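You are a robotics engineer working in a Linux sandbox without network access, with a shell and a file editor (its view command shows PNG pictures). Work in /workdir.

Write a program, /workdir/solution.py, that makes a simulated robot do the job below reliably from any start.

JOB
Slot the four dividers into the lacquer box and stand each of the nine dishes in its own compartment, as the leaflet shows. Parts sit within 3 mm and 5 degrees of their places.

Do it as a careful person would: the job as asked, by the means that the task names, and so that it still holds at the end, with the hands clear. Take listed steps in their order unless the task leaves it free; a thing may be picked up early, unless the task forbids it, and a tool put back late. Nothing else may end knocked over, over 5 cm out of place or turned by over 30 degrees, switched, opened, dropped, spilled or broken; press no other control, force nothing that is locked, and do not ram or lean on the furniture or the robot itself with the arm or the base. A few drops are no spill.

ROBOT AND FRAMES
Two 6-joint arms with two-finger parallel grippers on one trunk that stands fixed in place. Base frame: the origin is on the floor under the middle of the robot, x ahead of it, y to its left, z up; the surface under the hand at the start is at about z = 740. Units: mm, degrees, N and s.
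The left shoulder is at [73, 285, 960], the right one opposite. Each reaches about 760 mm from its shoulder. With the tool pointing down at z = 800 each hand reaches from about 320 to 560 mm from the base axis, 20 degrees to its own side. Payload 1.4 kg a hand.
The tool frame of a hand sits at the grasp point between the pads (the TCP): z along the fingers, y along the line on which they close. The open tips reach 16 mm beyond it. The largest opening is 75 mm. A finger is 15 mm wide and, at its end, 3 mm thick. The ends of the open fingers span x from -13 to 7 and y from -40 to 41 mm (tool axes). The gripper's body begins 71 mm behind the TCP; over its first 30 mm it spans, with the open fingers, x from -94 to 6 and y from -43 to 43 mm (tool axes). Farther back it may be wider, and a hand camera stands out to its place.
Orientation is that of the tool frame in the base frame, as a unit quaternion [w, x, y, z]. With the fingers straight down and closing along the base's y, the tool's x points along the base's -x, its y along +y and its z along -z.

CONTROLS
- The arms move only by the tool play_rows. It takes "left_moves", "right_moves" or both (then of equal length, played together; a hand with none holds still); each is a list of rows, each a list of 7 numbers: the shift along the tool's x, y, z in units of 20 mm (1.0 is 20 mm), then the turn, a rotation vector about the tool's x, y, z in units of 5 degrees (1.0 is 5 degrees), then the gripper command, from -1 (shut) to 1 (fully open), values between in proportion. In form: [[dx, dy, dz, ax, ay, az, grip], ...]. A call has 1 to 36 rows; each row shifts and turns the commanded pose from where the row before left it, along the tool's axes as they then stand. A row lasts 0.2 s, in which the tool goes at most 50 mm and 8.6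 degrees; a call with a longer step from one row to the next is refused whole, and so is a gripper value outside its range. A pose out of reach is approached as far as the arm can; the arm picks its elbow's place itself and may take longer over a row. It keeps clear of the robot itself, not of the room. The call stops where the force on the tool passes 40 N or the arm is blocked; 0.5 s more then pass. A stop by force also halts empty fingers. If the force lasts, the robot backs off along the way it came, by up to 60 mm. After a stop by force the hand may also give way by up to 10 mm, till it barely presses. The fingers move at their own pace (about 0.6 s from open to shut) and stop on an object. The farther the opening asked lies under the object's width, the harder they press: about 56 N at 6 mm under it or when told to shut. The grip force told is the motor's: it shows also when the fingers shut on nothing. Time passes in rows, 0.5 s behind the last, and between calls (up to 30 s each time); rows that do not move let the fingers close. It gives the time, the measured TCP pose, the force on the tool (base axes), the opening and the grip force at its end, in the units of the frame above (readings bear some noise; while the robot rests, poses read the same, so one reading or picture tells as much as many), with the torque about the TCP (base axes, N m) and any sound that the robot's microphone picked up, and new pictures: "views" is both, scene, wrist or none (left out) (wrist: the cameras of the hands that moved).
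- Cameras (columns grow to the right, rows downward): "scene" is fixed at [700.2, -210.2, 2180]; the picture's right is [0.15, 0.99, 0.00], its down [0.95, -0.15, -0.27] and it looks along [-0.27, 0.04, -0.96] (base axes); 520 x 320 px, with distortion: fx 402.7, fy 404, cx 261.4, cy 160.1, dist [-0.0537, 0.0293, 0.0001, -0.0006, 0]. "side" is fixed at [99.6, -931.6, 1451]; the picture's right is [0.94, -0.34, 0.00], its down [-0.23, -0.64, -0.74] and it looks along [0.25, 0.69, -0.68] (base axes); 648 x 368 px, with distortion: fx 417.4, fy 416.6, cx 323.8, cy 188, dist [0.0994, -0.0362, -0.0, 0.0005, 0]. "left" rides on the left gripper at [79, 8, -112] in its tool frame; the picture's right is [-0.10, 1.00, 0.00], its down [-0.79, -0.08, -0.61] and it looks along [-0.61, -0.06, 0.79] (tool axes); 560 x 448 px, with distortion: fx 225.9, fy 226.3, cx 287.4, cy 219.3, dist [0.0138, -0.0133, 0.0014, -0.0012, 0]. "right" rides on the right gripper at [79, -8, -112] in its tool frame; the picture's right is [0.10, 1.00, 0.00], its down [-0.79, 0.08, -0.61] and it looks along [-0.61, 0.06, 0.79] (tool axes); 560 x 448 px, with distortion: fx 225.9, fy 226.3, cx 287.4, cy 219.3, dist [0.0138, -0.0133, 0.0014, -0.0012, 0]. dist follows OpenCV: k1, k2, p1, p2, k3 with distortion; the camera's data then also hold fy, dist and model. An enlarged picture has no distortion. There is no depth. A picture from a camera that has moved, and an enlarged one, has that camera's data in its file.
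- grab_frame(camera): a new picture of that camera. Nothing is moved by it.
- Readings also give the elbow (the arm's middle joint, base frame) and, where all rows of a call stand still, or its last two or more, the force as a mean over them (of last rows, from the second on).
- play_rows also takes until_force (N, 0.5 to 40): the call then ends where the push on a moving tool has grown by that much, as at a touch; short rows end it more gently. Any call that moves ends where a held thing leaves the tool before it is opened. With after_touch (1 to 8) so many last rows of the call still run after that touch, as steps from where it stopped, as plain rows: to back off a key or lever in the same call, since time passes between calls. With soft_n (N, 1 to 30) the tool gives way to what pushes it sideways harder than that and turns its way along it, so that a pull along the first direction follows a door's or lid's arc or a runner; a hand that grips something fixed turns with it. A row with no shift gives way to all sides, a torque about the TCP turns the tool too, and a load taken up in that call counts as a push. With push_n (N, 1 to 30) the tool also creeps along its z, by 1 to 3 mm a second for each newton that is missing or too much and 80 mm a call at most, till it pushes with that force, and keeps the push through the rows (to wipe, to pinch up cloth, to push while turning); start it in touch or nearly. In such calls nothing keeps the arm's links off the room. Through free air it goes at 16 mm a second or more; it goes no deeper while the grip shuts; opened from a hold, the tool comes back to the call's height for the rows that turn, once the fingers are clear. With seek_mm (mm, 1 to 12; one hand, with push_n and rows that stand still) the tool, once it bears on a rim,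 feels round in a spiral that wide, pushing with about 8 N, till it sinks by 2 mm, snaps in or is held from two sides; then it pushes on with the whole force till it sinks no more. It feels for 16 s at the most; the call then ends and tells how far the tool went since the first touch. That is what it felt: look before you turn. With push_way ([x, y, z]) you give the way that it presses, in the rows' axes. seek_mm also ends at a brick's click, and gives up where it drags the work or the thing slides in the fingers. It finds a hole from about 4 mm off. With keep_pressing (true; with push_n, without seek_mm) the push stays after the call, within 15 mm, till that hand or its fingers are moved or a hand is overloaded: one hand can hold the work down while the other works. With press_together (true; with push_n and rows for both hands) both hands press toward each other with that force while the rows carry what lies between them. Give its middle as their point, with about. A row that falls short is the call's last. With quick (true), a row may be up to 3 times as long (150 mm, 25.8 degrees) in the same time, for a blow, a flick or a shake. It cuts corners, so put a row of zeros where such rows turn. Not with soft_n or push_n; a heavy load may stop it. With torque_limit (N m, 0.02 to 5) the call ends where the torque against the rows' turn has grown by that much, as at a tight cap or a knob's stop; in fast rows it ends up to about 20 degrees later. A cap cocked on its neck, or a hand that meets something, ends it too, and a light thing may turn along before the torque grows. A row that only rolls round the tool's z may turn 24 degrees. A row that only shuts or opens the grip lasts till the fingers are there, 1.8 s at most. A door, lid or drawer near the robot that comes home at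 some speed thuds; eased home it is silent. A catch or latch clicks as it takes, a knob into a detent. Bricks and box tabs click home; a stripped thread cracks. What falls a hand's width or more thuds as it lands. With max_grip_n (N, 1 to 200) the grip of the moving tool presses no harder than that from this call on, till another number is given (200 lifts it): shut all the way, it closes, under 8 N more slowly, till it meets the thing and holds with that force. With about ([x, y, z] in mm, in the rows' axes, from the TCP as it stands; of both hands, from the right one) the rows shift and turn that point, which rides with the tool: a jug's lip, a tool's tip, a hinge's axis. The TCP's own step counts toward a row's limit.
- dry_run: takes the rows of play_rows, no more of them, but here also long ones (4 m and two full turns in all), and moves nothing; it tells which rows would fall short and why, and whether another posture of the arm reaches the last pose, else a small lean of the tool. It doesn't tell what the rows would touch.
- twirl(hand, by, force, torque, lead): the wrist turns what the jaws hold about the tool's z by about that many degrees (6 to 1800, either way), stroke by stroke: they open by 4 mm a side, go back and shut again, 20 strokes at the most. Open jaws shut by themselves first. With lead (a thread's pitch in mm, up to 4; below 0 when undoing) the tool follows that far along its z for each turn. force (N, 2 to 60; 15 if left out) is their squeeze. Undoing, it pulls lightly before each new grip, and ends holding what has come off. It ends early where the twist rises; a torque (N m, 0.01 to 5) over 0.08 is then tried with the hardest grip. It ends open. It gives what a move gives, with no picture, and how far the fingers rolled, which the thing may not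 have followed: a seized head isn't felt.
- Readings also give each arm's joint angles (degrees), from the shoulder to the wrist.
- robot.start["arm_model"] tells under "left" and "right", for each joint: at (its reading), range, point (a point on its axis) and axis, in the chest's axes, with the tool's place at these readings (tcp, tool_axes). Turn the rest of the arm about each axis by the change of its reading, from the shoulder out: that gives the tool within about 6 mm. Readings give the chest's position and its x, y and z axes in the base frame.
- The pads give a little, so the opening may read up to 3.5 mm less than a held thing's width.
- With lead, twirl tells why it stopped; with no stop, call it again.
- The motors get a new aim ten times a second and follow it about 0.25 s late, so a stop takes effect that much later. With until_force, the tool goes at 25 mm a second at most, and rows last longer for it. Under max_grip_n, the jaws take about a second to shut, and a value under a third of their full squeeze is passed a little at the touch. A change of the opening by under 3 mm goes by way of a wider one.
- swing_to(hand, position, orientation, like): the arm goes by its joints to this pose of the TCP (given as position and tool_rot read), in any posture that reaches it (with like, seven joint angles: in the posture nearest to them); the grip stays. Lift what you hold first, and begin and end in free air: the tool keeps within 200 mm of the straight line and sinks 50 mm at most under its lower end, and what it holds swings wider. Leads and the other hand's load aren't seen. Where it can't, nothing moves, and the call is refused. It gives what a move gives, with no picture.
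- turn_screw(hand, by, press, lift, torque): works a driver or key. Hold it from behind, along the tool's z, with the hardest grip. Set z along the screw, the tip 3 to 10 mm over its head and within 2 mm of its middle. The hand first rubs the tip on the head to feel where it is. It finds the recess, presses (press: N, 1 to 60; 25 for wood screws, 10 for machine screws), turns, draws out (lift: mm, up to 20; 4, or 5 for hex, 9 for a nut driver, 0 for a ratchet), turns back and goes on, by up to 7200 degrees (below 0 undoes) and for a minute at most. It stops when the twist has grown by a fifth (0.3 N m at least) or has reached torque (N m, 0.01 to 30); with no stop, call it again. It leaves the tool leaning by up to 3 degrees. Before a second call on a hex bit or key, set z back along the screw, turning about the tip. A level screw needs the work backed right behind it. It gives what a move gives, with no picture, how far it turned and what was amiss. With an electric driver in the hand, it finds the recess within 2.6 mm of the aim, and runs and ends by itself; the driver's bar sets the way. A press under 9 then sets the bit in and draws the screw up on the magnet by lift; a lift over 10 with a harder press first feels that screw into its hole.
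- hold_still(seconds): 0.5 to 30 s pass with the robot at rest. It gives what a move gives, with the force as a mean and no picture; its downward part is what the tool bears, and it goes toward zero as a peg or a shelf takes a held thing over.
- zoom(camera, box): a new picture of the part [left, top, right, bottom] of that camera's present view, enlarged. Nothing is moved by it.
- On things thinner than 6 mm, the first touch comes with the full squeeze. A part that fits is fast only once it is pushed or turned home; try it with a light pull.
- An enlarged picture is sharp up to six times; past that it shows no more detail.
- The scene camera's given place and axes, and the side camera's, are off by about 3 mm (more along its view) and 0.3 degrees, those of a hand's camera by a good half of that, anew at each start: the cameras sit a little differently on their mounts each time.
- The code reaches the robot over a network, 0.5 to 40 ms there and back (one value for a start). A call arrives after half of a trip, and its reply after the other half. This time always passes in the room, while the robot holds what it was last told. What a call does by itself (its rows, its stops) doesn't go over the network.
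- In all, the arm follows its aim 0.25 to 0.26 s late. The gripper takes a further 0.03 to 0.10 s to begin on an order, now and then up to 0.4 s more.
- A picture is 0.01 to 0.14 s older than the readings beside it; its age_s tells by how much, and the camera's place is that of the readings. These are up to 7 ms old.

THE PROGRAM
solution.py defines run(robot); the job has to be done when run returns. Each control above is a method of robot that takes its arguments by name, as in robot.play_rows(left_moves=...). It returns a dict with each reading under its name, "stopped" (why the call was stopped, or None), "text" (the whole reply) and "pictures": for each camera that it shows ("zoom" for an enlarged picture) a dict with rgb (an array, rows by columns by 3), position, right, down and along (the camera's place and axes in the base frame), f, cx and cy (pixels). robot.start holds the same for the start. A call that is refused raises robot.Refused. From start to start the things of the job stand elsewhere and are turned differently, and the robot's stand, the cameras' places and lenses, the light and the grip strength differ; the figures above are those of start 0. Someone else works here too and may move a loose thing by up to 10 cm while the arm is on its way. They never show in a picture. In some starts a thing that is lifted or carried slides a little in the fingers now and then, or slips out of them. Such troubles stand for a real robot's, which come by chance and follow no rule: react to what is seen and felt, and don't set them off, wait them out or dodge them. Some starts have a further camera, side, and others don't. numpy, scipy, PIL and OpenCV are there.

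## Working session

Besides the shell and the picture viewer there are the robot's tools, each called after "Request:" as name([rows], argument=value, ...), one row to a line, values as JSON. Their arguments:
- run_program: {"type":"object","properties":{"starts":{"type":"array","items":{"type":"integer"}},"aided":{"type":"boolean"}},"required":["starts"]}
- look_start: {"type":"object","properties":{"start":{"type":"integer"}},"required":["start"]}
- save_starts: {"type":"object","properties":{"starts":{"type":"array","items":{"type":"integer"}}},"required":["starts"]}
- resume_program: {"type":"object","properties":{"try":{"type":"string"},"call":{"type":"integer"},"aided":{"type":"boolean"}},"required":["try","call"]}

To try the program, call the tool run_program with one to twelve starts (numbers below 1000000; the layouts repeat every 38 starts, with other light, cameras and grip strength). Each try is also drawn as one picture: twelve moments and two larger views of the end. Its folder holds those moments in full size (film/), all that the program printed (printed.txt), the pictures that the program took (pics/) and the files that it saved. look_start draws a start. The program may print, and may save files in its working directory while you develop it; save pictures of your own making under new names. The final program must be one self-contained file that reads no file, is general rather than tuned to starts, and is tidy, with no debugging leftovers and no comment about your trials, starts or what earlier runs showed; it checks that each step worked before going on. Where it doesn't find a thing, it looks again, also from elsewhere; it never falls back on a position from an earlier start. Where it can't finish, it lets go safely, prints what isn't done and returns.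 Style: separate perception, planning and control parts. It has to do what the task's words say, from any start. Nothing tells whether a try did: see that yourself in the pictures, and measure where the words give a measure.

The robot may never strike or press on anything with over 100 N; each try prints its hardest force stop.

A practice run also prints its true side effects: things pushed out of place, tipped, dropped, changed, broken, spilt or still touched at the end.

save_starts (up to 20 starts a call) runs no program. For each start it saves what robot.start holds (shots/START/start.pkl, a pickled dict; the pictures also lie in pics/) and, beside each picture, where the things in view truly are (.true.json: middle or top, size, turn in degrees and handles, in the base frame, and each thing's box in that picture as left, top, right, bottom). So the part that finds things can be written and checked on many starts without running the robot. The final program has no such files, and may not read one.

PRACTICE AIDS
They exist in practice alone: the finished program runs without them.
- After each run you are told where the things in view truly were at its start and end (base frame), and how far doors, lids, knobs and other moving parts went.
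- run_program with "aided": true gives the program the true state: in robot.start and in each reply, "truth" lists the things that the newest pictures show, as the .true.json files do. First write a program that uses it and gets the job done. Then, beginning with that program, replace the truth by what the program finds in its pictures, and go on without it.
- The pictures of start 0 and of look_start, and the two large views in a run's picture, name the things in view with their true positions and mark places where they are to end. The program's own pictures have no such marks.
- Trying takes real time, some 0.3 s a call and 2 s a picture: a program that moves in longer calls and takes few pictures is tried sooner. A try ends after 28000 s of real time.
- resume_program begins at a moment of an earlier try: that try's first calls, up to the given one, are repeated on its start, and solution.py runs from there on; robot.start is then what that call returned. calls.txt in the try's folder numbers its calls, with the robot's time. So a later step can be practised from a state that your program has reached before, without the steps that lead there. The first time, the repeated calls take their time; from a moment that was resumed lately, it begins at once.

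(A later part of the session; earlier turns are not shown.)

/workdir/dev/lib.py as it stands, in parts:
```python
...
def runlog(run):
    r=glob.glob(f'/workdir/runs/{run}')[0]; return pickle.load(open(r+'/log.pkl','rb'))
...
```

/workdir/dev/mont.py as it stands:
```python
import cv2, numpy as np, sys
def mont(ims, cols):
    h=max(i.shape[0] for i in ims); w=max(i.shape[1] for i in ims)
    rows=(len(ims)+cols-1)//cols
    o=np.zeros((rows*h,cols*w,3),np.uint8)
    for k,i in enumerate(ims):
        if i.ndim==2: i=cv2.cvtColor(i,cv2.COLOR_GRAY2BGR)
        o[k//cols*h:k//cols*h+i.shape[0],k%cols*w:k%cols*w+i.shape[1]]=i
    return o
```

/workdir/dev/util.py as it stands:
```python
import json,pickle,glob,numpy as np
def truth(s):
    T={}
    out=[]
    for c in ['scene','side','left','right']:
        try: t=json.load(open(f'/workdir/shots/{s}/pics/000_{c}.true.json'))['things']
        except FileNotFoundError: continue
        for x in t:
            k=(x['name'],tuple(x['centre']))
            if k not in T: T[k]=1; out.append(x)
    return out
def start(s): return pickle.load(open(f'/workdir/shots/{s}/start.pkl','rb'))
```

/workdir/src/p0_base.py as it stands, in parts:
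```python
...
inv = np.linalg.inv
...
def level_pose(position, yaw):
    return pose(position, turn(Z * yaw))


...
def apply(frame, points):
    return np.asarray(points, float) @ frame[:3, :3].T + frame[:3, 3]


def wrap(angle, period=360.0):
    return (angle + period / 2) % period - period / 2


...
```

```bash
cd /workdir/dev; cat trace.py; cat ov.py; cat show.py; cat build.py; cat lib.py; cat ed.py
```

```text
import pickle, sys, traceback
np.set_printoptions(precision=2,suppress=True,linewidth=200)
LOG=[]; STATE={'truth':[],'calls':0}
def packed(v):
    r,d,a,p=v.pose[:3].T
    return dict(png=cv2.imencode('.jpg',v.rgb.clip(0,255).astype(np.uint8)[...,::-1],[cv2.IMWRITE_JPEG_QUALITY,98,cv2.IMWRITE_JPEG_SAMPLING_FACTOR,cv2.IMWRITE_JPEG_SAMPLING_FACTOR_444])[1],position=p,right=r,down=d,along=a,f=v.focal[0],fy=v.focal[1],cx=v.centre[0],cy=v.centre[1],dist=v.distortion)
class Spy:
    def __init__(s,r): s.r=r; s.start=r.start; s.Refused=r.Refused
    def __getattr__(s,n):
        def f(**k):
            STATE['calls']+=1
            r=getattr(s.r,n)(**k)
            if n in('grab_frame','zoom'): STATE['truth']=r.get('truth',[])
            odd={a:b for a,b in r.items() if 'sound' in a or 'hear' in a or 'micro' in a}
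            if odd or r.get('stopped'): print('   !!',STATE['calls'],odd,r.get('stopped'))
            return r
        return f
def wrapm(cls,name,before=None,after=None):
    g=getattr(cls,name,None)
    if g is None: return
    def f(self,*a,**k):
        if before: before(self,*a,**k)
        r=g(self,*a,**k)
        if after: after(self,r,*a,**k)
        return r
    setattr(cls,name,f)
def _view(self,v,*a,**k):
    J=STATE['job']; A=self if isinstance(self,Arm) else J.arm; v.index=len(LOG)
    LOG.append(dict(view=packed(v),wrist=isinstance(self,Arm),side=A.side,tool=A.tool,joints=A.joints,width=A.width,truth=STATE['truth'],held=J.load and J.load.pose,fits=[],call=STATE['calls'],filled=list(J.layout.filled),dishes=dict(J.layout.dishes),box=J.layout.box,racked=list(J.layout.racked),leaflet=J.layout.leaflet,errors={s:m.errors for s,m in J.models.items()}))
wrapm(Arm,'look',after=_view); wrapm(Job,'table_view',after=_view); wrapm(Job,'box_view',after=_view)
_fit=fit_shape
def fit_shape(view,outline,guess,doubt,pivot=None,hidden=None):
    f=_fit(view,outline,guess,doubt,pivot,hidden); n=getattr(outline,'func',outline).__name__; kw=getattr(outline,'keywords',{})
    if hasattr(view,'index'):
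        e=LOG[view.index]; e['fits'].append(dict(name=n,kw=pickle.loads(pickle.dumps(kw)),guess=guess,doubt=doubt,pivot=pivot,pose=f.pose,share=f.share,hidden=cv2.imencode('.png',view.hidden if hidden is None else hidden)[1] if e['wrist'] else None))
        P=guess if pivot is None else pivot
        if e['wrist']: print('   #%d c%d %s %.2f/%d'%(view.index,e['call'],n[:-8],f.share,f.count),twist(np.eye(4),inv(P)@f.pose@inv(guess)@P))
    return f
def _st0(self,*a,**k): STATE['q']=self.joints
def _st1(self,r,goal,focus=np.eye(4),*a,**k): print('      step',self.joints-STATE['q'],'miss',self.miss(goal,focus),'F',self.force.round())
wrapm(Arm,'step',_st0,_st1)
wrapm(Arm,'grip',after=lambda s,r,o,*a,**k:print('   grip',o,'->',s.width))
wrapm(Job,'calibrate',after=lambda s,r:[print('CAL',m.side,len(m.sightings),m.errors) for m in s.models.values()])
wrapm(Arm,'feel_along',_st0,lambda s,r,goals,focus,*a:_st1(s,r,goals[-1],focus))
def _mv(m): return m and '%s lean %d cost %.1f firm %d yaw %d at %s via %s'%(m.side,round(np.degrees(np.arcsin(m.grasp.tool[0,2]))),m.cost,m.grasp.firm,yaw_of(m.pick.spin),apply(m.grasp.tool,8*Z),None if m.stopover is None else m.stopover[:3,3])
def wrapf(name,after):
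    g=globals()[name]
    def f(*a,**k):
        r=g(*a,**k); after(r,*a,**k); return r
    globals()[name]=f
wrapf('plan_bar',lambda r,*a:print(' PLAN',_mv(r))); wrapf('plan_dish',lambda r,*a:print(' PLAN',_mv(r)))
for _n in ('fetch_bar','fetch_dish','deliver_bar','deliver_dish','inspect_bar'):
    wrapm(Job,_n,before=lambda s,k,*a,_n=_n:print(_n.upper(),k,'c%d'%STATE['calls']))
wrapm(Job,'insert_bar',after=lambda s,r,*a:print(' INSERTED',r))
def _off(L,n): o=inv(L.box@CELLS[n])@L.dishes[n]; return '%s %s %.1f'%(n,o[:3,3],tilt_of(o))
def _true(n):
    T={t['name']:t for t in STATE['truth']}
    if n+' dish' not in T or 'lacquer box' not in T: return ''
    b=T['lacquer box']; return 'true %s'%(apply(inv(level_pose(b['centre'],wrap(b['yaw'],90))@CELLS[n]),T[n+' dish']['centre'])[:2])
wrapm(Job,'deliver_dish',after=lambda s,r,n:print(' STOOD',_off(s.layout,n),_true(n)))
wrapm(Job,'survey',after=lambda s,r:print('SURVEY #%d c%d box'%(len(LOG)-1,STATE['calls']),s.layout.box[:2,3],'%.1f'%yaw_of(s.layout.box),'bars',len(s.layout.racked),'+',len(s.layout.filled),'dishes',len(s.layout.dishes),'placed',len(s.layout.placed),'leaflet',s.layout.leaflet is not None,*['|'+n[:4]+str((inv(s.layout.box@CELLS[n])@d)[:2,3].round(1)) for n,d in s.layout.dishes.items() if s.layout.in_box(d[:3,3])]))
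def _save(s,*a):
    import copy
    STATE.setdefault('saves',{})[STATE['calls']]=copy.deepcopy(dict(layout=vars(s.layout),side=s.arm.side,arms={k:dict({a:b for a,b in vars(A).items() if a not in('robot','model')},model=vars(A.model)) for k,A in s.arms.items()}))
wrapm(Job,'fetch_bar',before=_save); wrapm(Job,'fetch_dish',before=_save)
wrapm(Job,'__init__',before=lambda s,*a:STATE.update(job=s))
wrapm(Trouble,'__init__',before=lambda s,*a:print('TROUBLE c%d'%STATE['calls'],a[0][:100],STATE['job'].arm.tool[:3,3].round(),STATE['job'].arm.width))
_run=run
def run(robot):
    try: _run(Spy(robot))
    except Exception: traceback.print_exc(file=sys.stdout)
    pickle.dump(LOG,open('log.pkl','wb'))
    pickle.dump(STATE.get('saves'),open('saves.pkl','wb'))
    print(' '*3000)
# compact overview of runs: ov.py 020
import sys,glob,re
for d in sorted(glob.glob('/workdir/runs/'+sys.argv[1]+('*' if '_' not in sys.argv[1] else ''))):
    out=[]
    for l in open(d+'/printed.txt'):
        w=l.split()
        if l.startswith('FETCH'): out.append('\n  '*(len(sys.argv)>2)+w[1][:4].upper()+w[-1][1:])
        elif l.startswith(' INSERTED'): out.append('+' if 'True' in l else '-')
        elif l.startswith(' STOOD'):
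            a=[[float(x) for x in m.split()] for m in re.findall(r'\[(.*?)\]',l)]; out.append('=%.1f'%(a[0][0]**2+a[0][1]**2)**.5)
        elif l.startswith('TROUBLE'):
            t=l[8:].strip()
            for a,b in (("the hand's camera does not show the ",'nosee '),(' where it was',''),('the ',''),('arm was stopped: stopped in ',''),('(right hand): ',''),('(left hand): ',''),('held thing left tool','SLIP'),(' is not to be seen',' UNSEEN')): t=t.replace(a,b)
            t=re.sub(r';.*?\[',' [',t); t=t if 'SLIP' in t or 'force' in t else t[:t.rfind('[')]
            out.append('<'+re.sub(' +',' ',t).strip()+'>')
        elif l.startswith(('Not in','All div','Traceback','NOTE')) or 'Error' in l: out.append(l.strip()[:150])
    print(d.split('/')[-1],' '.join(out)[:1500])
# show.py run idx,idx,... [scale] [x0,y0,x1,y1] [nomarks]
from lib import *
L=runlog(sys.argv[1]); sc=float(sys.argv[3]) if len(sys.argv)>3 else 1
b=[int(int(x)*sc) for x in (sys.argv[4] if len(sys.argv)>4 else '0,0,560,330').split(',')]
ims=[]
for i in map(int,sys.argv[2].split(',')):
    im=np.ascontiguousarray(shown(L[i],sc,len(sys.argv)<6)[b[1]:b[3],b[0]:b[2]]); cv2.putText(im,str(i),(3,15),0,.5,(255,255,255)); ims.append(im)
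cv2.imwrite('/workdir/dev/a.png',mont(ims,max(1,min(len(ims),1700//ims[0].shape[1]))))
import glob,sys,pickle,base64
def part(a):
    if '@' in a:
        run,call=a.split('@'); d=pickle.load(open(f'/workdir/runs/{run}/saves.pkl','rb'))[int(call)]
        return "import base64\nSAVED=pickle.loads(base64.b64decode(%r))\n"%base64.b64encode(pickle.dumps(d))+open('/workdir/dev/resume.py').read()
    return open('/workdir/dev/'+a+'.py').read()
parts=[open(f).read() for f in sorted(glob.glob('/workdir/src/p*.py'))]+[part(a) for a in sys.argv[1:]]
open('/workdir/solution.py','w').write('\n\n\n'.join(p.strip('\n') for p in parts)+'\n')
compile(open('/workdir/solution.py').read(),'solution.py','exec')
import glob,sys,pickle,json,time
sys.path.insert(0,'/workdir/dev')
from mont import mont
import util
for _f in sorted(glob.glob('/workdir/src/p*.py')): exec(compile(open(_f).read(),_f,'exec'))
np.set_printoptions(precision=2,suppress=True,linewidth=180)
def rpose(r,s):
    q=r[s+'_tool_rot']; return pose(r[s+'_position'],Rotation.from_quat(list(q[1:])+[q[0]]).as_matrix())
def draw(view,sets,mask=None,scale=1):
    im=np.ascontiguousarray(view.rgb[...,::-1].astype(np.uint8))
    if mask is not None: im[cv2.morphologyEx(mask,cv2.MORPH_GRADIENT,np.ones((2,2)))>0]=(255,0,255)
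    im=cv2.resize(im,None,fx=scale,fy=scale,interpolation=cv2.INTER_CUBIC)
    for (fn,T),col in zip(sets,[(0,255,0),(255,255,0),(0,255,255),(255,0,0)]*9):
        p=view.project(apply(T,fn(apply(inv(T),view.pose[:3,3]))[:,0])); p=p[view.shows(p)]
        for u in (p+.5)*scale-.5: cv2.circle(im,tuple(np.round(u*8).astype(int)),4,col,-1,cv2.LINE_AA,3)
    return im
def load(f):
    d=json.load(open(f[:-4]+'.json')); d['rgb']=cv2.imread(f)[...,::-1]; return d
def truths(run):
    L=pickle.load(open(run+'/log.pkl','rb')); return L
def surveys():
    import os
    for r in sorted(glob.glob('/workdir/runs/010_*')+glob.glob('/workdir/runs/008_*')):
        s=int(r.split('start')[1]); f=f'/workdir/dev/cache/mosaic{s}.pkl'
        if not os.path.exists(f):
            L=pickle.load(open(r+'/log.pkl','rb')); v=stitched(View(L['scene']),[View(t) for t in L['tiles']],3)
            os.makedirs('/workdir/dev/cache',exist_ok=True); pickle.dump(packed(v),open(f,'wb'))
        yield s,View(pickle.load(open(f,'rb'))),util.truth(s)
def packed(v):
    r,d,a,p=v.pose[:3].T
    return dict(rgb=v.rgb.clip(0,255).astype(np.uint8),position=p,right=r,down=d,along=a,f=v.focal[0],fy=v.focal[1],cx=v.centre[0],cy=v.centre[1],dist=v.distortion)
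def runlog(run):
    r=glob.glob(f'/workdir/runs/{run}')[0]; return pickle.load(open(r+'/log.pkl','rb'))
def unpack(e):
    d=dict(e['view']); d['rgb']=cv2.imdecode(d['png'],1)[...,::-1]; v=View(d)
    if e['wrist']: v.hidden=v.covered(gripper_solids(e['tool'],e['width']+1),2)
    return v
def shown(e,scale=1,marks=True):
    v=unpack(e); im=draw(v,[(partial(globals()[f['name']],**f['kw']),f['pose']) for f in e['fits'][-(3 if e['wrist'] else 40):] if f['name'] in globals() and marks],None,scale); return im
def sub(f,a,b,n=1):
    f='/workdir/'+f if '/' in f else __import__('glob').glob('/workdir/src/'+f+'*.py')[0]
    s=open(f).read(); assert s.count(a)>=1,(f,a)
    assert n==0 or s.count(a)==n,(f,a,s.count(a))
    open(f,'w').write(s.replace(a,b))
def between(f,a,b,new):
    f='/workdir/'+f if '/' in f else __import__('glob').glob('/workdir/src/'+f+'*.py')[0]
    s=open(f).read(); i=s.index(a); j=len(s) if b is None else s.index(b,i+1); open(f,'w').write(s[:i]+new+s[j:])
```

```bash
cd /workdir; head -c 9000 runs/020_start39/printed.txt; ls runs/020_start39
```

```text
SURVEY #0 c17 box [373.   -57.33] -1.0 bars 4 + 0 dishes 9 placed 0 leaflet True
   #1 c20 box 1.00/394 [-0.23  4.03 -0.75 -0.42 -0.08 -0.8 ]
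   #2 c22 box 0.90/329 [ 0.72 -0.2   0.03  0.02 -0.15  0.2 ]
   #3 c24 box 0.88/320 [ 1.06 -0.21 -0.11  0.04 -0.07 -0.02]
   #4 c26 box 0.96/307 [ 1.27  1.83 -0.18 -0.06  0.03 -0.25]
   #5 c28 box 0.90/252 [-2.02  0.43  0.63 -0.43 -0.08 -0.06]
   #6 c30 box 1.00/257 [-0.6   0.89  0.12 -0.04 -0.06 -0.  ]
   #7 c32 box 0.99/258 [ 1.85 -0.76  0.72  0.01  0.21  0.01]
   #8 c34 box 0.86/319 [-0.47  0.49  0.26  0.01  0.41  0.13]
   #9 c39 box 0.81/380 [-1.76 -9.88 -2.62  0.62 -3.23 -1.97]
   #9 c39 box 0.81/380 [ -8.92 -15.2    0.86   2.93  -2.06  -2.12]
   #10 c41 box 0.84/322 [-0.    1.63  0.06 -0.07 -0.24 -0.16]
   #10 c41 box 0.84/322 [-3.17 -0.77  1.81  0.96  0.26 -0.2 ]
   #11 c43 box 0.79/302 [-0.5  -0.5  -0.29 -0.3   0.06 -0.04]
   #11 c43 box 0.80/302 [-3.67 -2.92  1.42  0.72  0.56 -0.08]
   #12 c45 box 0.86/300 [ 1.58 -0.28  0.08  0.05 -0.13 -0.05]
   #13 c47 box 0.88/226 [ 0.7   0.25  0.41 -0.13  0.05 -0.3 ]
   #14 c49 box 0.96/277 [ 1.02  0.54  0.68 -0.11  0.39 -0.1 ]
   #15 c51 box 0.89/226 [-0.   -0.29 -1.85  0.42  0.15  0.24]
   #16 c53 box 0.92/276 [-0.37 -0.87  0.06 -0.04  0.53 -0.01]
SURVEY #17 c64 box [372.99 -57.34] -1.0 bars 4 + 0 dishes 9 placed 0 leaflet True
CAL right 8 [-0.39 -0.63  0.75 -0.08 -0.49 -0.37  2.73  0.69 -3.13 -0.65  0.24 -1.15 -0.03  0.02  0.  ]
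CAL left 8 [-0.5   0.1   0.51  2.42  0.51 -1.54 16.02 -1.06 -1.43  0.14  0.14 -0.18 -0.03  0.08  0.03]
FETCH_BAR plain c64
 PLAN left lean 0 cost 0.4 firm 1 yaw 0 at [-55.   0.  17.] via None
 PLAN left lean 0 cost 0.4 firm 1 yaw 0 at [-55.   0.  17.] via None
   #18 c66 bar 1.00/227 [-0.91  1.61  1.37  0.13 -0.02 -0.04]
      step [-0.01  2.6   1.98 -4.34  0.51 -0.31] miss [-0.83 -0.07 -1.22  0.09  0.21 -0.02] F [ 1. -0. -1.]
      step [ 0.13  3.35  1.23 -4.59 -0.03 -0.06] miss [-0.51  0.44 -1.44  0.05  0.21  0.05] F [ 1. -0. -0.]
   #19 c69 bar 0.99/169 [-0.45 -0.68 -0.27 -0.14 -0.   -0.1 ]
   grip 0 -> 4.2
      step [ 0.03 -2.4  -0.08  2.11 -0.28 -0.09] miss [-0.7  -0.53 -0.37 -0.4  -0.23 -0.06] F [-1.  0.  0.]
      step [-0.11 -4.34 -2.52  6.8   0.21 -0.  ] miss [ 0.31  0.59  0.19  0.08  0.01 -0.1 ] F [-1.  1.  0.]
DELIVER_BAR plain c72
   #20 c74 bar 1.00/84 [ 0.21  0.29  0.03 -0.15  0.02 -0.24]
   #20 c74 box 0.98/290 [-0.86 -0.09  0.47  0.07  0.27  0.16]
      step [ 1.65 -4.01  9.59 -7.92 -2.15 -1.91] miss [-0.36  0.79 -1.27 -0.17  0.01 -0.21] F [ 3. -4. -0.]
   #21 c76 box 0.99/278 [ 0.89  1.02 -0.13 -0.14  0.03 -0.21]
      step [ 0.48 -0.01  0.21  0.02 -0.63  0.01] miss [-1.59 -0.55  0.3  -0.89 -0.33  0.08] F [ 0.  0. -0.]
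      step [-0.38  0.03  0.02 -0.69  0.82  0.49] miss [ 0.75  1.02  0.13  0.11 -0.18  0.16] F [ 2. -1.  1.]
      step [ 0.11  0.   -0.02  0.48 -0.21 -0.28] miss [-0.89 -0.02  0.52 -0.36 -0.01  0.01] F [-0. -0.  0.]
      step [ 0.08 -0.    0.    0.   -0.   -0.02] miss [-1.38  0.31  0.54 -0.36 -0.01  0.08] F [-1. -0.  0.]
   #22 c81 box 0.99/278 [ 0.07 -0.59  0.31  0.04  0.04 -0.  ]
      step [-0.11  0.   -0.01 -0.01 -0.    0.01] miss [-0.57  0.48  0.78 -0.32 -0.05 -0.03] F [-0.  0. -0.]
   #23 c83 box 0.99/278 [-0.67 -0.52  0.04  0.01  0.01  0.1 ]
      step [-0.06 -0.02  0.01  0.02  0.02 -0.02] miss [-0.94  0.66  0.93 -0.31 -0.04 -0.02] F [ 0.  1. -0.]
      step [ 0.06  0.   -0.   -0.   -0.2   0.02] miss [-0.83  0.41  0.67 -0.44 -0.19  0.07] F [-1.  0. -1.]
      step [-0.06 -0.    0.    0.    0.02 -0.02] miss [-0.5   0.22  0.67 -0.44 -0.18 -0.02] F [-0.  1. -0.]
      step [ 0.1   0.97 -0.02 -0.3  -0.    0.03] miss [-1.68 -0.61  0.85 -0.9   0.27  0.13] F [-2.  3. -1.]
      step [ 0.17  0.72 -0.18 -0.19 -0.24 -0.61] miss [ 2.05  0.31 -0.6  -1.31  0.33 -0.29] F [-2.  3. -1.]
   #24 c89 box 0.94/263 [ 1.58  0.29  0.22  0.16 -0.01 -0.12]
      step [ 0.34  1.51 -0.29 -0.99 -0.87 -0.11] miss [ 4.57  0.57  0.3  -1.9  -0.14 -0.17] F [ 0. -1.  0.]
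      step [-1.34  0.6  -0.11 -0.31  3.28  1.4 ] miss [ 2.05  0.07  1.55  0.22 -0.93 -0.14] F [-2.  2. -1.]
   #25 c92 box 0.93/231 [-1.11 -0.45 -0.21 -0.05  0.07  0.18]
 INSERTED True
   grip 14 -> 14.1
      step [ 0.07 -3.2  -3.77  6.94 -0.11 -0.11] miss [-0.19  0.58  0.38  0.05 -0.11  0.04] F [-2.  1. -1.]
INSPECT_BAR plain c94
   #26 c96 box 0.85/314 [ 0.32  0.44 -0.42  0.16 -0.17  0.07]
   #26 c96 bar 0.97/237 [-0.3   0.11  0.11 -0.33  0.05 -0.06]
   #26 c96 bar 0.96/234 [ 1.09 -2.21 -6.94  0.74 -2.72  1.43]
   #26 c96 bar 0.95/222 [ 0.96 -4.29 -3.19  0.76  3.22 -1.41]
   #26 c96 bar 0.94/217 [ 2.14 -6.54 -9.26  2.02  0.13 -0.06]
FETCH_BAR plain c96
 PLAN left lean -5 cost 0.3 firm 1 yaw 0 at [-55.   0.  17.] via None
   #27 c98 bar 1.00/215 [-1.97  3.18  1.65  0.22 -0.01  0.01]
      step [ 0.41  2.6   2.11 -4.29  0.31 -0.4 ] miss [-0.42 -0.59 -0.18 -0.01  0.22 -0.18] F [-0.  1. -0.]
      step [ 0.42  3.48  1.09 -4.49 -0.1   0.01] miss [-0.32  1.08 -0.26 -0.1   0.32  0.25] F [ 1. -1. -1.]
   #28 c101 bar 1.00/164 [-0.02 -0.93 -0.25 -0.17  0.01  0.03]
      step [-0.29  0.01 -0.03 -0.04  0.09  0.09] miss [-0.03  0.81 -0.02  0.16  0.23  0.01] F [1. 0. 0.]
   #29 c103 bar 1.00/164 [ 0.18 -1.09 -0.14 -0.14  0.01 -0.23]
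      step [-0.3   0.01  0.02 -0.1  -0.08  0.02] miss [-0.19  0.22 -0.07  0.21  0.16 -0.03] F [1. 1. 0.]
   #30 c105 bar 1.00/164 [-0.2  -0.    0.01 -0.09  0.   -0.05]
   grip 0 -> 4.0
      step [ 0.1  -2.02 -0.89  3.14 -0.01  0.  ] miss [-0.18  0.57 -0.    0.01  0.23  0.1 ] F [-1.  1.  0.]
      step [ 0.09 -4.48 -1.89  5.98 -0.2  -0.2 ] miss [-0.59  0.9  -0.03 -0.05  0.09 -0.09] F [ 0. -0.  1.]
DELIVER_BAR plain c108
   #31 c110 bar 1.00/86 [ 0.05  0.31  0.02 -0.14 -0.08 -0.15]
   #31 c110 box 0.96/437 [ 0.66  0.28 -0.63  0.24  0.23  0.17]
      step [ 1.52 -3.43  7.8  -6.77 -1.79 -1.71] miss [ 0.69  0.33  0.09 -0.13 -0.03 -0.  ] F [ 0. -0. -0.]
   #32 c112 box 0.97/359 [ 0.01  0.05  0.33 -0.04  0.09 -0.18]
      step [ 0.04  0.3  -0.13  0.27 -0.01  0.11] miss [-0.37 -0.43  2.41 -0.44  0.22 -0.01] F [-2.  3.  1.]
      step [-0.05  0.49 -0.01 -0.21  0.03  0.01] miss [-0.76 -0.93 -0.65 -0.59  0.45 -0.05] F [-1.  1. -1.]
      step [ 0.11 -0.35 -0.03  0.05 -0.02  0.01] miss [-0.29  0.1   1.42 -0.4   0.18  0.07] F [-2.  2.  1.]
   #33 c116 box 0.96/354 [ 0.46  0.5   0.28  0.01  0.04 -0.02]
      step [ 0.    0.9   0.07 -0.94  0.03 -0.04] miss [ 1.44  0.38  1.74 -0.39  0.19  0.01] F [ 1. -1.  1.]
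      step [ 0.56  0.74 -0.21  0.31 -1.02 -0.78] miss [ 3.44 -0.27  0.77 -1.76  0.22 -0.1 ] F [-0. -0.  0.]
   #34 c119 box 0.96/316 [ 0.75 -0.23 -0.24  0.07  0.16 -0.05]
      step [ 0.18  1.66  0.01 -1.3  -0.62 -0.1 ] miss [ 4.96 -0.6   0.29 -2.4  -0.05 -0.02] F [-0. -1. -2.]
      step [-1.47  0.99 -0.2  -0.4   3.41  1.69] miss [ 2.   -0.49 -0.14  0.18 -0.93 -0.07] F [ 0. -2. -0.]
   #35 c122 box 0.93/282 [-0.5  -0.42 -0.37 -0.13  0.04  0.17]
 INSERTED True
   grip 14 -> 13.9
      step [ 0.01 -4.07 -3.01  6.89  0.01 -0.01] miss [-0.74  0.72 -0.24 -0.12 -0.15 -0.02] F [ 1. -1. -1.]
INSPECT_BAR plain c124
   #36 c126 box 0.96/414 [ 0.79  1.4   0.43  0.22 -0.02 -0.03]
   #36 c126 bar 0.92/270 [-0.   -0.08 -0.02  0.07  0.05  0.04]
   #36 c126 bar 0.91/272 [-1.8   3.55 -5.92 -1.48 -3.02 -1.57]
   #36 c126 bar 0.85/271 [-2.43  4.37 -4.31 -1.27  3.96  1.2 ]
   #36 c126 bar 0.84/261 [ -1.     7.27 -10.44  -2.64   0.23  -0.03]
FETCH_BAR black c126
 PLAN left lean 5 cost 1.3 firm 1 yaw 0 at [-69.   0.  17.] via None
 PLAN left lean 5 cost 1.3 firm 1 yaw 0 at [-69.   0.  17.] via None
   #37 c128 bar 0.91/167 [ 4.05  2.71 -2.01 -0.48  0.01  0.09]
      step [ 0.69  5.5   0.1  -4.79 -0.61 -0.69] miss [ 0.66  0.02  0.45 -0.07  0.53  0.03] F [-0.  0. -0.]
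      step [ 0.1   3.49  2.21 -5.89  0.04  0.  ] miss [-1.85  0.41  0.12 -0.02  0.34  0.13] F [ 2.  1. -1.]
   #38 c131 bar 0.79/121 [-5.15 -0.4  -1.15 -0.14  0.01 -0.49]
      step [-0.   -0.81  1.41 -1.1  -0.42 -0.51] miss [ 0.08 -0.28  0.77 -0.21 -0.21  0.07] F [-1. -1.  0.]
   #39 c133 bar 0.78/120 [-0.05 -0.19 -0.83 -0.12  0.01 -0.07]
   grip 0 -> 4.2
      step [ 0.06 -2.63 -1.11  3.79  0.1   0.17] miss [0.64 0.78 1.02 0.08 0.06 0.24] F [ 0. -0.  0.]
      step [-0.28 -4.67 -2.27  7.12  0.1  -0.38] miss [-0.3  -0.34 -0.43 -0.19  0.06  0.22] F [-2. -0. -0.]
DELIVER_BAR black c136
   #40 c138 bar 0.96/49 [ 0.26 -0.24 -0.18 -0.14 -0.01 -0.4 ]
   #40 c138 box 0.92/409 [ 1.05 -0.51 -0.4   0.17 -0.23  0.15]
      step [-2.22 -3.17  7.92 -6.68  2.58  2.49] miss [-0.02 -0.16  0.56 -0.22  0.15  0.13] F [ 0. -0.  0.]
   #41 c140 box 0.91/383 [ 0.31  0.01 -0.27  0.14 -0.04  0.05]
      step [ 0.02  0.39  0.01 -0.29  0.02 -0.11] miss [0.45 0.08 0.37 0.02 0.25 0.09] F [ 0. -0. -0.]
   #42 c142 box 0.90/379 [-0.05  0.18  0.08 -0.01 -0.01 -0.04]
      step [ 0.08  0.86  0.08 -0.71 -0.28 -0.01] miss [ 0.65 -0.32  0.91  0.06  0.61  0.09] F [ 1. -0.  0.]
      step [-0.76  0.06 -0.19  0.68  0.62  0.84] miss [ 0.74 -1.13  4.51  0.75  0.39  0.17] F [ 0. -0.  0.]
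   #43 c145 box 0.90/343 [ 0.58 -0.08 -0.17calls.txt
film
film.png
log.pkl
pics
printed.txt
saves.pkl
solution.py
```

```bash
cd /workdir; sed -n '/#43 c145/,$p' runs/020_start39/printed.txt | grep -v '^      step' | head -90 | cut -c1-170
```

```text
   #43 c145 box 0.90/343 [ 0.58 -0.08 -0.17 -0.01 -0.01  0.13]
 INSERTED False
   #44 c148 bar 1.00/50 [-0.   -0.22 -0.18 -0.15 -0.01 -0.35]
   #44 c148 box 0.93/411 [ 0.69 -0.06 -0.33  0.18 -0.19  0.01]
   #45 c150 box 0.91/382 [ 0.46 -0.24 -0.64  0.12 -0.14  0.19]
   #46 c153 box 0.90/377 [ 0.35  0.19  0.28  0.03  0.1  -0.02]
   #47 c156 box 0.86/335 [ 0.91 -0.83 -0.26  0.08  0.14  0.04]
   #48 c159 box 0.86/310 [-1.28  0.87  0.56 -0.06  0.1  -0.21]
 INSERTED True
   grip 14 -> 14.1
INSPECT_BAR black c161
   #49 c163 box 0.94/442 [-0.69  0.99 -0.4   0.31  0.48 -0.1 ]
   #49 c163 bar 0.25/168 [-0.18 -0.35  0.29  0.37 -0.02 -0.06]
   #49 c163 bar 0.89/150 [ 4.07  1.07 -1.4   0.76 -5.93 -2.88]
   #49 c163 bar 0.83/151 [-2.21  1.8  -0.91  0.79  1.04 -0.39]
   #49 c163 bar 0.86/148 [-0.62  4.84 -6.27 -1.07 -2.61 -1.56]
FETCH_BAR black c163
 PLAN None
 PLAN None
TROUBLE c163 no black divider is to be seen within reach [362. -17. 837.] 74.6
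Setback: no black divider is to be seen within reach
SURVEY #50 c176 box [373.24 -57.3 ] -1.0 bars 1 + 2 dishes 9 placed 0 leaflet True
FETCH_BAR black c176
 PLAN left lean 5 cost 1.3 firm 1 yaw 0 at [-69.   0.  17.] via None
   #51 c178 bar 0.90/166 [ 0.56  0.92 -2.38 -0.45  0.03 -0.2 ]
   #52 c181 bar 0.86/118 [-0.25 -0.07 -1.11 -0.16  0.01 -0.27]
   grip 0 -> 4.2
DELIVER_BAR black c184
   #53 c186 bar 0.89/44 [ 4.43 -0.52 -0.13 -0.15 -0.01 -0.15]
TROUBLE c186 the hand's camera does not show the black divider where it was [315. -96. 817.] 4.2
Setback: the hand's camera does not show the black divider where it was
SURVEY #54 c200 box [373.23 -57.29] -1.0 bars 0 + 2 dishes 9 placed 0 leaflet True
DELIVER_BAR black c200
   #55 c203 bar 0.73/48 [ 0.3  -0.3  -0.14 -0.13 -0.   -0.27]
TROUBLE c203 the hand's camera does not show the black divider where it was [313. -95. 815.] 4.2
Setback: the hand's camera does not show the black divider where it was
SURVEY #56 c217 box [373.23 -57.28] -1.0 bars 0 + 2 dishes 9 placed 0 leaflet True
DELIVER_BAR black c217
   #57 c220 bar 0.83/48 [ 0.34 -0.32 -0.14 -0.14 -0.   -0.25]
TROUBLE c220 the hand's camera does not show the black divider where it was [314. -94. 814.] 4.2
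Setback: the hand's camera does not show the black divider where it was
SURVEY #58 c234 box [373.23 -57.29] -1.0 bars 0 + 2 dishes 9 placed 0 leaflet True
DELIVER_BAR black c234
   #59 c237 bar 0.81/48 [ 0.58 -0.6  -0.1  -0.12 -0.   -0.31]
TROUBLE c237 the hand's camera does not show the black divider where it was [317. -95. 817.] 4.2
Setback: the hand's camera does not show the black divider where it was
SURVEY #60 c251 box [373.22 -57.3 ] -1.0 bars 0 + 2 dishes 9 placed 0 leaflet True
DELIVER_BAR black c251
   #61 c254 bar 0.92/48 [ 0.57 -0.83 -0.11 -0.13 -0.01 -0.23]
   #61 c254 box 0.92/432 [ 2.33 -1.25 -0.67  0.38 -0.03  0.23]
   #62 c260 box 0.91/394 [ 0.5   0.3  -0.02  0.05  0.03  0.03]
   #63 c265 box 0.90/390 [-0.41  0.26 -0.06  0.05  0.02 -0.02]
   #64 c270 box 0.90/383 [ 0.2  -0.32 -0.09  0.04 -0.01  0.03]
   #65 c277 box 0.88/366 [-0.47  0.52 -0.04 -0.01 -0.04 -0.01]
 INSERTED False
   #66 c280 bar 0.87/46 [ 2.4   0.09 -0.16 -0.15 -0.01 -0.27]
TROUBLE c280 the hand's camera does not show the black divider where it was [312. -95. 813.] 4.2
Setback: the hand's camera does not show the black divider where it was
SURVEY #67 c294 box [373.18 -57.34] -1.0 bars 0 + 2 dishes 9 placed 0 leaflet True
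DELIVER_BAR black c294
   #68 c297 bar 0.94/48 [-0.25  0.11 -0.16 -0.15 -0.01 -0.3 ]
TROUBLE c297 the hand's camera does not show the black divider where it was [315. -94. 815.] 4.2
Setback: the hand's camera does not show the black divider where it was
Not in place: black divider, black divider, black bean dish, egg roll dish, kelp roll dish, fish cake dish, prawn dish, chestnut dish, lotus root dish, salmon roe dish, c
                                                                                                                                                                          
```

```bash
cd /workdir/dev; python3 show.py 020_start39 48,49,53,55 1.5 0,0,560,400 n
```

```text
(no output)
```

View /workdir/dev/a.png

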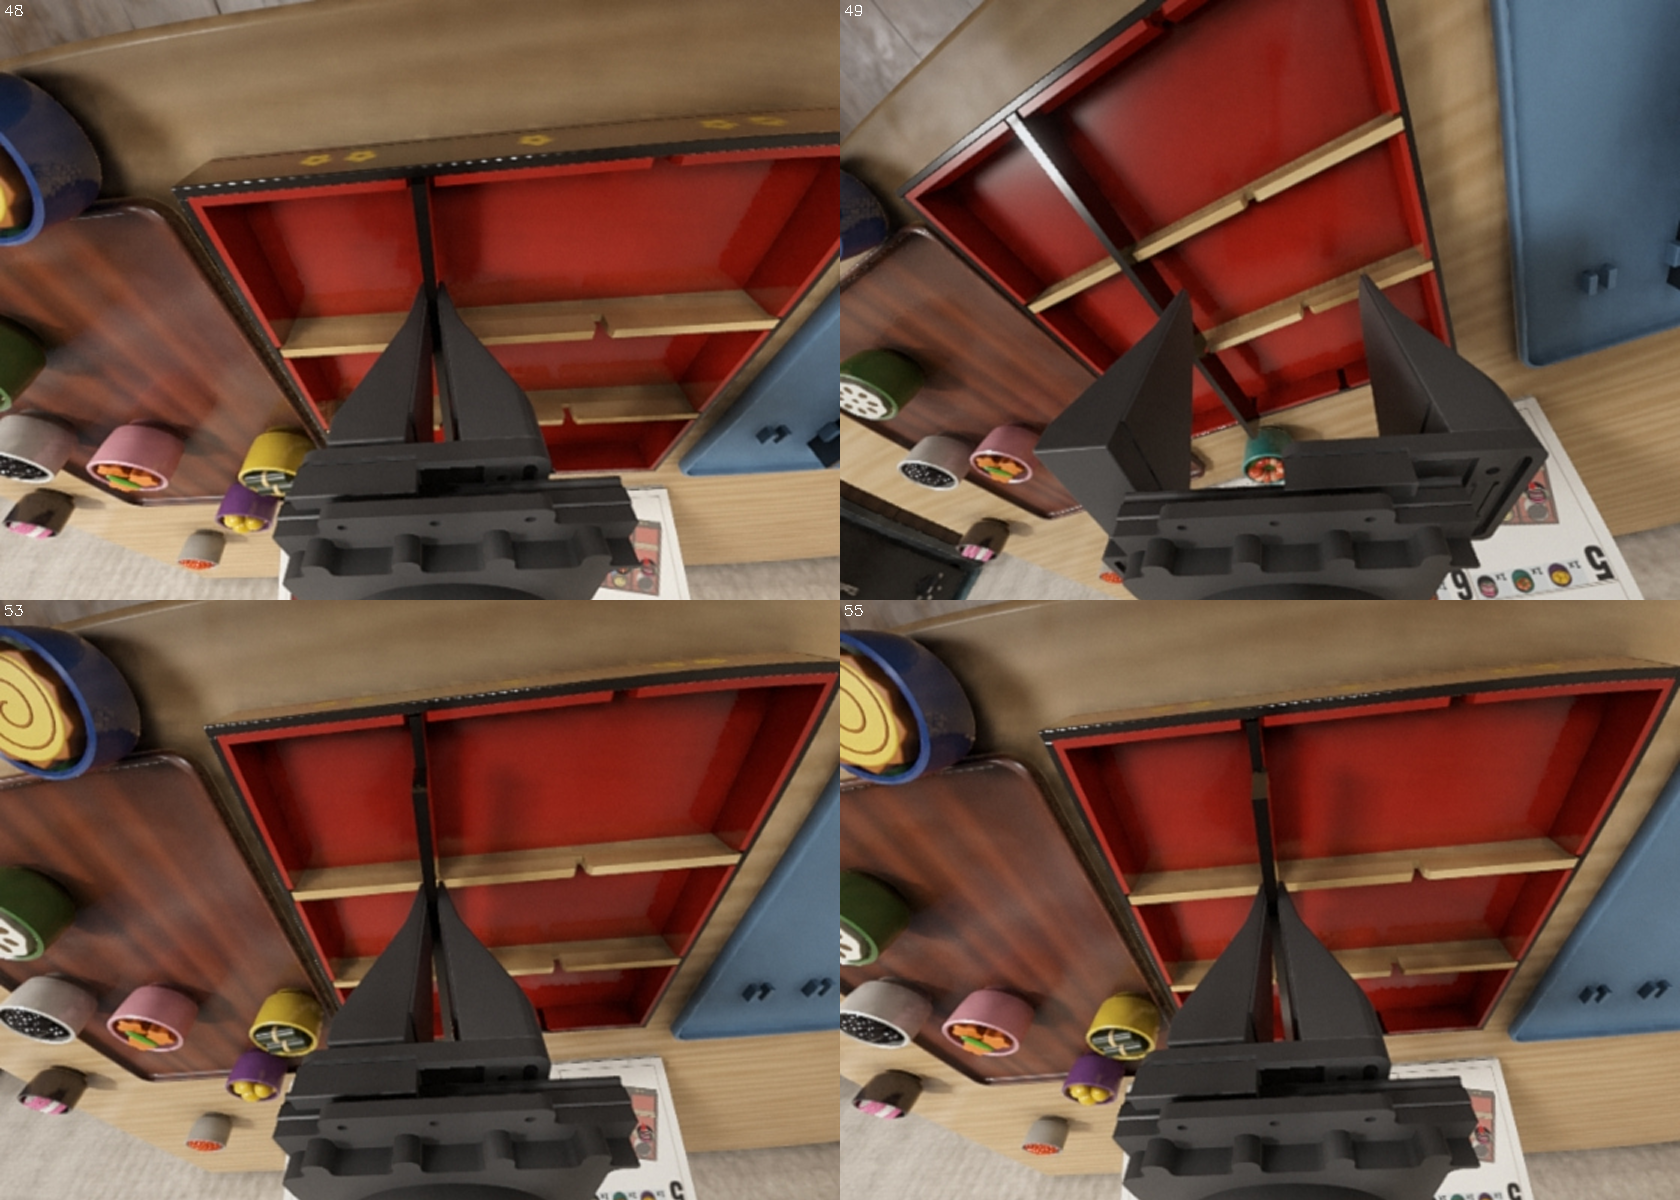

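```bash
cd /workdir/dev; cat > t20.py <<'E'
from lib import *
import re
for run in sys.argv[1:]:
    L=runlog(run); txt=open(f'/workdir/runs/{run}/printed.txt').read()
    print(run)
    last=None
    for i,e in enumerate(L):
        T=e['truth']; b=[t for t in T if t['name']=='lacquer box']
        if not b: continue
        B=level_pose(b[0]['centre'],wrap(b[0]['yaw'],90))
        if e['held'] is not None and e['wrist']: continue
        s=[]
        for t in T:
            if 'divider' in t['name'] and 'tray' not in t['name']:
                p=apply(inv(B),t['centre'])
                if np.abs(p[:2]).max()<130: s.append('%s (%.1f %.1f %.1f) %s'%(t['name'][:5],p[0],p[1],t['centre'][2],{k:v for k,v in t.items() if k in('tilt',)} or ''))
        if s!=last: print('  ',i,*s); last=s
print([t for t in T if 'divider' in t['name']][0])
E
python3 t20.py 020_start39 020_start56 020_start65 020_start73 020_start44; python3 ov.py 020 | cut -c1-900
```

```text
020_start39
   0
   26 plain (40.0 0.7 758.0) {'tilt': 0}
   36 plain (-40.0 0.3 758.0) {'tilt': 0} plain (40.0 0.7 758.0) {'tilt': 0}
   49 plain (-39.0 0.3 758.0) {'tilt': 0} black (-0.3 -38.0 770.0) {'tilt': 6} plain (40.0 0.7 758.0) {'tilt': 0}
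   54 plain (-39.0 0.3 758.0) {'tilt': 0} black (0.7 -39.0 758.0) {'tilt': 0} plain (40.0 -0.3 758.0) {'tilt': 0}
020_start56
   0
   24 plain (39.0 0.6 758.0) {'tilt': 0}
   32 plain (39.0 0.6 758.0) {'tilt': 0} plain (-39.0 0.4 758.0) {'tilt': 0}
   69 plain (39.0 -0.4 758.0) {'tilt': 0} plain (-39.0 0.4 758.0) {'tilt': 0}
   105 plain (39.0 0.6 758.0) {'tilt': 0} plain (-39.0 0.4 758.0) {'tilt': 0}
   144 plain (39.0 -0.4 758.0) {'tilt': 0} plain (-39.0 0.4 758.0) {'tilt': 0}
   167 plain (39.0 -1.4 759.0) {'tilt': 1} plain (-39.0 0.4 758.0) {'tilt': 0} black (-0.3 -38.0 770.0) {'tilt': 6}
020_start65
   0
   24 plain (40.0 1.0 758.0) {'tilt': 0}
   33 plain (-39.0 1.0 758.0) {'tilt': 0} plain (40.0 1.0 758.0) {'tilt': 0}
020_start73
   0
   23 plain (39.0 0.4 758.0) {'tilt': 0}
   31 plain (39.0 0.4 758.0) {'tilt': 0} plain (-39.0 0.6 758.0) {'tilt': 0}
020_start44
   0
   57 plain (41.2 -1.1 770.0) {'tilt': 6}
   65 plain (40.1 -0.2 758.0) {'tilt': 0}
   73 plain (40.1 -0.2 758.0) {'tilt': 0} plain (-39.2 1.3 758.0) {'tilt': 0}
   82 plain (40.1 -0.2 758.0) {'tilt': 0} black (-0.2 -40.1 758.0) {'tilt': 0} plain (-39.1 0.3 758.0) {'tilt': 0}
   101 plain (39.1 -0.3 758.0) {'tilt': 0} black (-0.3 -39.1 758.0) {'tilt': 0} plain (-39.1 0.3 758.0) {'tilt': 0}
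   125 plain (39.1 -0.3 758.0) {'tilt': 0} black (-0.3 -39.1 758.0) {'tilt': 0} plain (-40.1 0.2 758.0) {'tilt': 0}
   132 plain (39.1 -0.3 759.0) {'tilt': 1} black (-0.3 -39.1 758.0) {'tilt': 0} plain (-39.1 0.3 758.0) {'tilt': 0} black (0.1 41.1 771.0) {'tilt': 6}
{'name': 'plain divider', 'centre': [454.0, -43.0, 759.0], 'size': [237.0, 5.0, 23.0], 'yaw': -94.0, 'tilt': 1, 'foot_top_z': [747.0, 770.0]}
020_start100 PLAI63 + PLAI93 + BLAC116 <c123 nosee black divider> BLAC136 + BLAC162 + BLAC193 + BLAC223 =2.4 BLAC240 =6.5 BLAC260 =2.5 BLAC277 =2.6 BLAC296 =1.6 EGG316 =218.7 EGG339 =0.7 KELP359 =0.5 FISH376 =1.7 PRAW393 =0.9 CHES412 =2.8 CHES433 =0.9 LOTU450 =480.4 LOTU469 =1.2 SALM491 =1.5 CARR510 =2.2 CARR532 =0.8 All dividers and dishes are in their places.
020_start39 PLAI64 + PLAI96 + BLAC126 - + BLAC163 <c163 no black divider is to be seen within reach> BLAC176 <c186 nosee black divider> <c203 nosee black divider> <c220 nosee black divider> <c237 nosee black divider> - <c280 nosee black divider> <c297 nosee black divider> Not in place: black divider, black divider, black bean dish, egg roll dish, kelp roll dish, fish cake dish, prawn dish, chestnut dish, lotus root dish
020_start44 PLAI64 - - - - <c133 plain divider does not go into its slot> - - - + PLAI204 + PLAI238 + BLAC266 + BLAC294 - - - - <c348 black divider does not go into its slot> <c363 nosee black divider> - - - - <c462 black divider does not go into its slot> + BLAC493 <c501 nosee black divider> BLAC515 <c515 no black divider is to be seen within reach> BLAC527 <c527 no black divider is to be seen within reach> BLAC538 <c538 no black divider is to be seen within reach> Not in place: black divider, black bean dish, egg roll dish, kelp roll dish, fish cake dish, prawn dish, chestnut dish, lotus root dish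, salmon roe di
020_start53 PLAI64 + PLAI86 <c88 nosee plain divider> PLAI101 <c103 nosee plain divider> PLAI116 <c118 nosee plain divider> PLAI131 <c133 nosee plain divider> PLAI146 <c148 nosee plain divider> PLAI161 <c163 nosee plain divider> PLAI176 <c178 nosee plain divider> PLAI191 <c193 nosee plain divider> Not in place: plain divider, black divider, black divider, black bean dish, egg roll dish, kelp roll dish, fish cake dish, prawn dish, chestnut dish, 
020_start56 PLAI64 + PLAI87 + BLAC111 - - - - <c162 black divider does not go into its slot> - - - - <c225 black divider does not go into its slot> - - - - <c284 black divider does not go into its slot> - - - - <c351 black divider does not go into its slot> - - - - <c413 black divider does not go into its slot> - - - - <c480 black divider does not go into its slot> - - - + BLAC565 - <c588 nosee black divider> Not in place: black divider, black divider, black bean dish, egg roll dish, kelp roll dish, fish cake dish, prawn dish, chestnut dish, lotus root dish
020_start60 PLAI63 + PLAI101 + BLAC127 + BLAC153 + BLAC180 =0.5 EGG200 =2.1 EGG221 =2.7 EGG252 =0.9 KELP273 =1.9 FISH292 =1.9 PRAW310 =1.3 CHES327 =1.2 LOTU344 <c353 right arm cannot reach there> <c384 right arm cannot reach there> LOTU398 =2.6 LOTU417 <c424 left row 9 SLIP [444. 79. 831.] 20.3> LOTU437 =1.9 SALM459 =0.9 CARR479 =0.7 All dividers and dishes are in their places.
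020_start65 PLAI64 + PLAI87 + BLAC116 <c126 nosee black divider> <c143 nosee black divider> <c160 nosee black divider> <c177 nosee black divider> - - <c219 nosee black divider> - - - - <c273 black divider does not go into its slot> <c290 nosee black divider> - - - - <c350 black divider does not go into its slot> Not in place: black divider, black divider, black bean dish, egg roll dish, kelp roll dish, fish cake dish, prawn dish, chestnut dish, lotus root dish
020_start66 PLAI63 + PLAI85 + BLAC109 + BLAC143 + BLAC168 =440.1 BLAC191 =1.3 EGG213 =0.5 KELP230 =1.9 FISH252 =2.7 FISH272 =2.4 FISH293 =2.1 FISH315 =1.8 PRAW332 <c342 right row 11 SLIP [ 270. -280. 822.] 20.6> PRAW356 =0.5 CHES372 =0.9 LOTU387 =1.8 SALM404 =0.9 CARR419 =0.8 LOTU450 =1.4 All dividers and dishes are in their places.
020_start70 PLAI63 + PLAI88 + BLAC113 + BLAC148 + BLAC178 =226.1 BLAC198 <c208 left row 9 SLIP [441. -45. 834.] 20.7> BLAC221 =0.8 EGG242 =1.9 KELP265 =2.2 KELP287 =2.0 KELP305 =1.0 FISH325 =1.5 PRAW346 =1.3 CHES364 =0.8 LOTU387 =1.6 SALM411 =0.6 CARR435 =2.1 CARR452 =0.9 All dividers and dishes are in their places.
020_start72 <c21 right arm has no clear way> <c40 right arm has no clear way> <c59 right arm has no clear way> <c78 right arm has no clear way> <c97 right arm has no clear way> <c116 right arm has no clear way> <c135 right arm has no clear way> <c154 right arm has no clear way> Not in place: plain divider, plain divider, black divider, black divider, black bean dish, egg roll dish, kelp roll dish, fish cake dish, prawn dish, 
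020_start73 PLAI60 + PLAI86 + BLAC112 - - - - <c165 black divider does not go into its slot> - - - - <c226 black divider does not go into its slot> - - - - <c289 black divider does not go into its slot> - - - - <c347 black divider does not go into its slot> - - - - <c405 black divider does not go into its slot> - - - - <c462 black divider does not go into its slot> - - - - <c518 black divider does not go into its slot> - - - - <c582 black divider does not go into its slot> Not in place: black divider, black divider, black bean dish, egg roll dish, kelp roll dish, fish cake dish, prawn dish, chestnut dish, lotus root dish
020_start88 PLAI64 + PLAI99 + BLAC121 - - + BLAC172 - - + BLAC224 =1.7 EGG246 =3.7 EGG267 =1.7 KELP284 =0.8 FISH302 =348.5 FISH327 =1.5 PRAW345 =0.5 CHES364 =2.1 CHES381 =1.3 LOTU398 =2.8 LOTU416 =1.2 SALM439 =1.2 CARR459 =1.7 All dividers and dishes are in their places.
```

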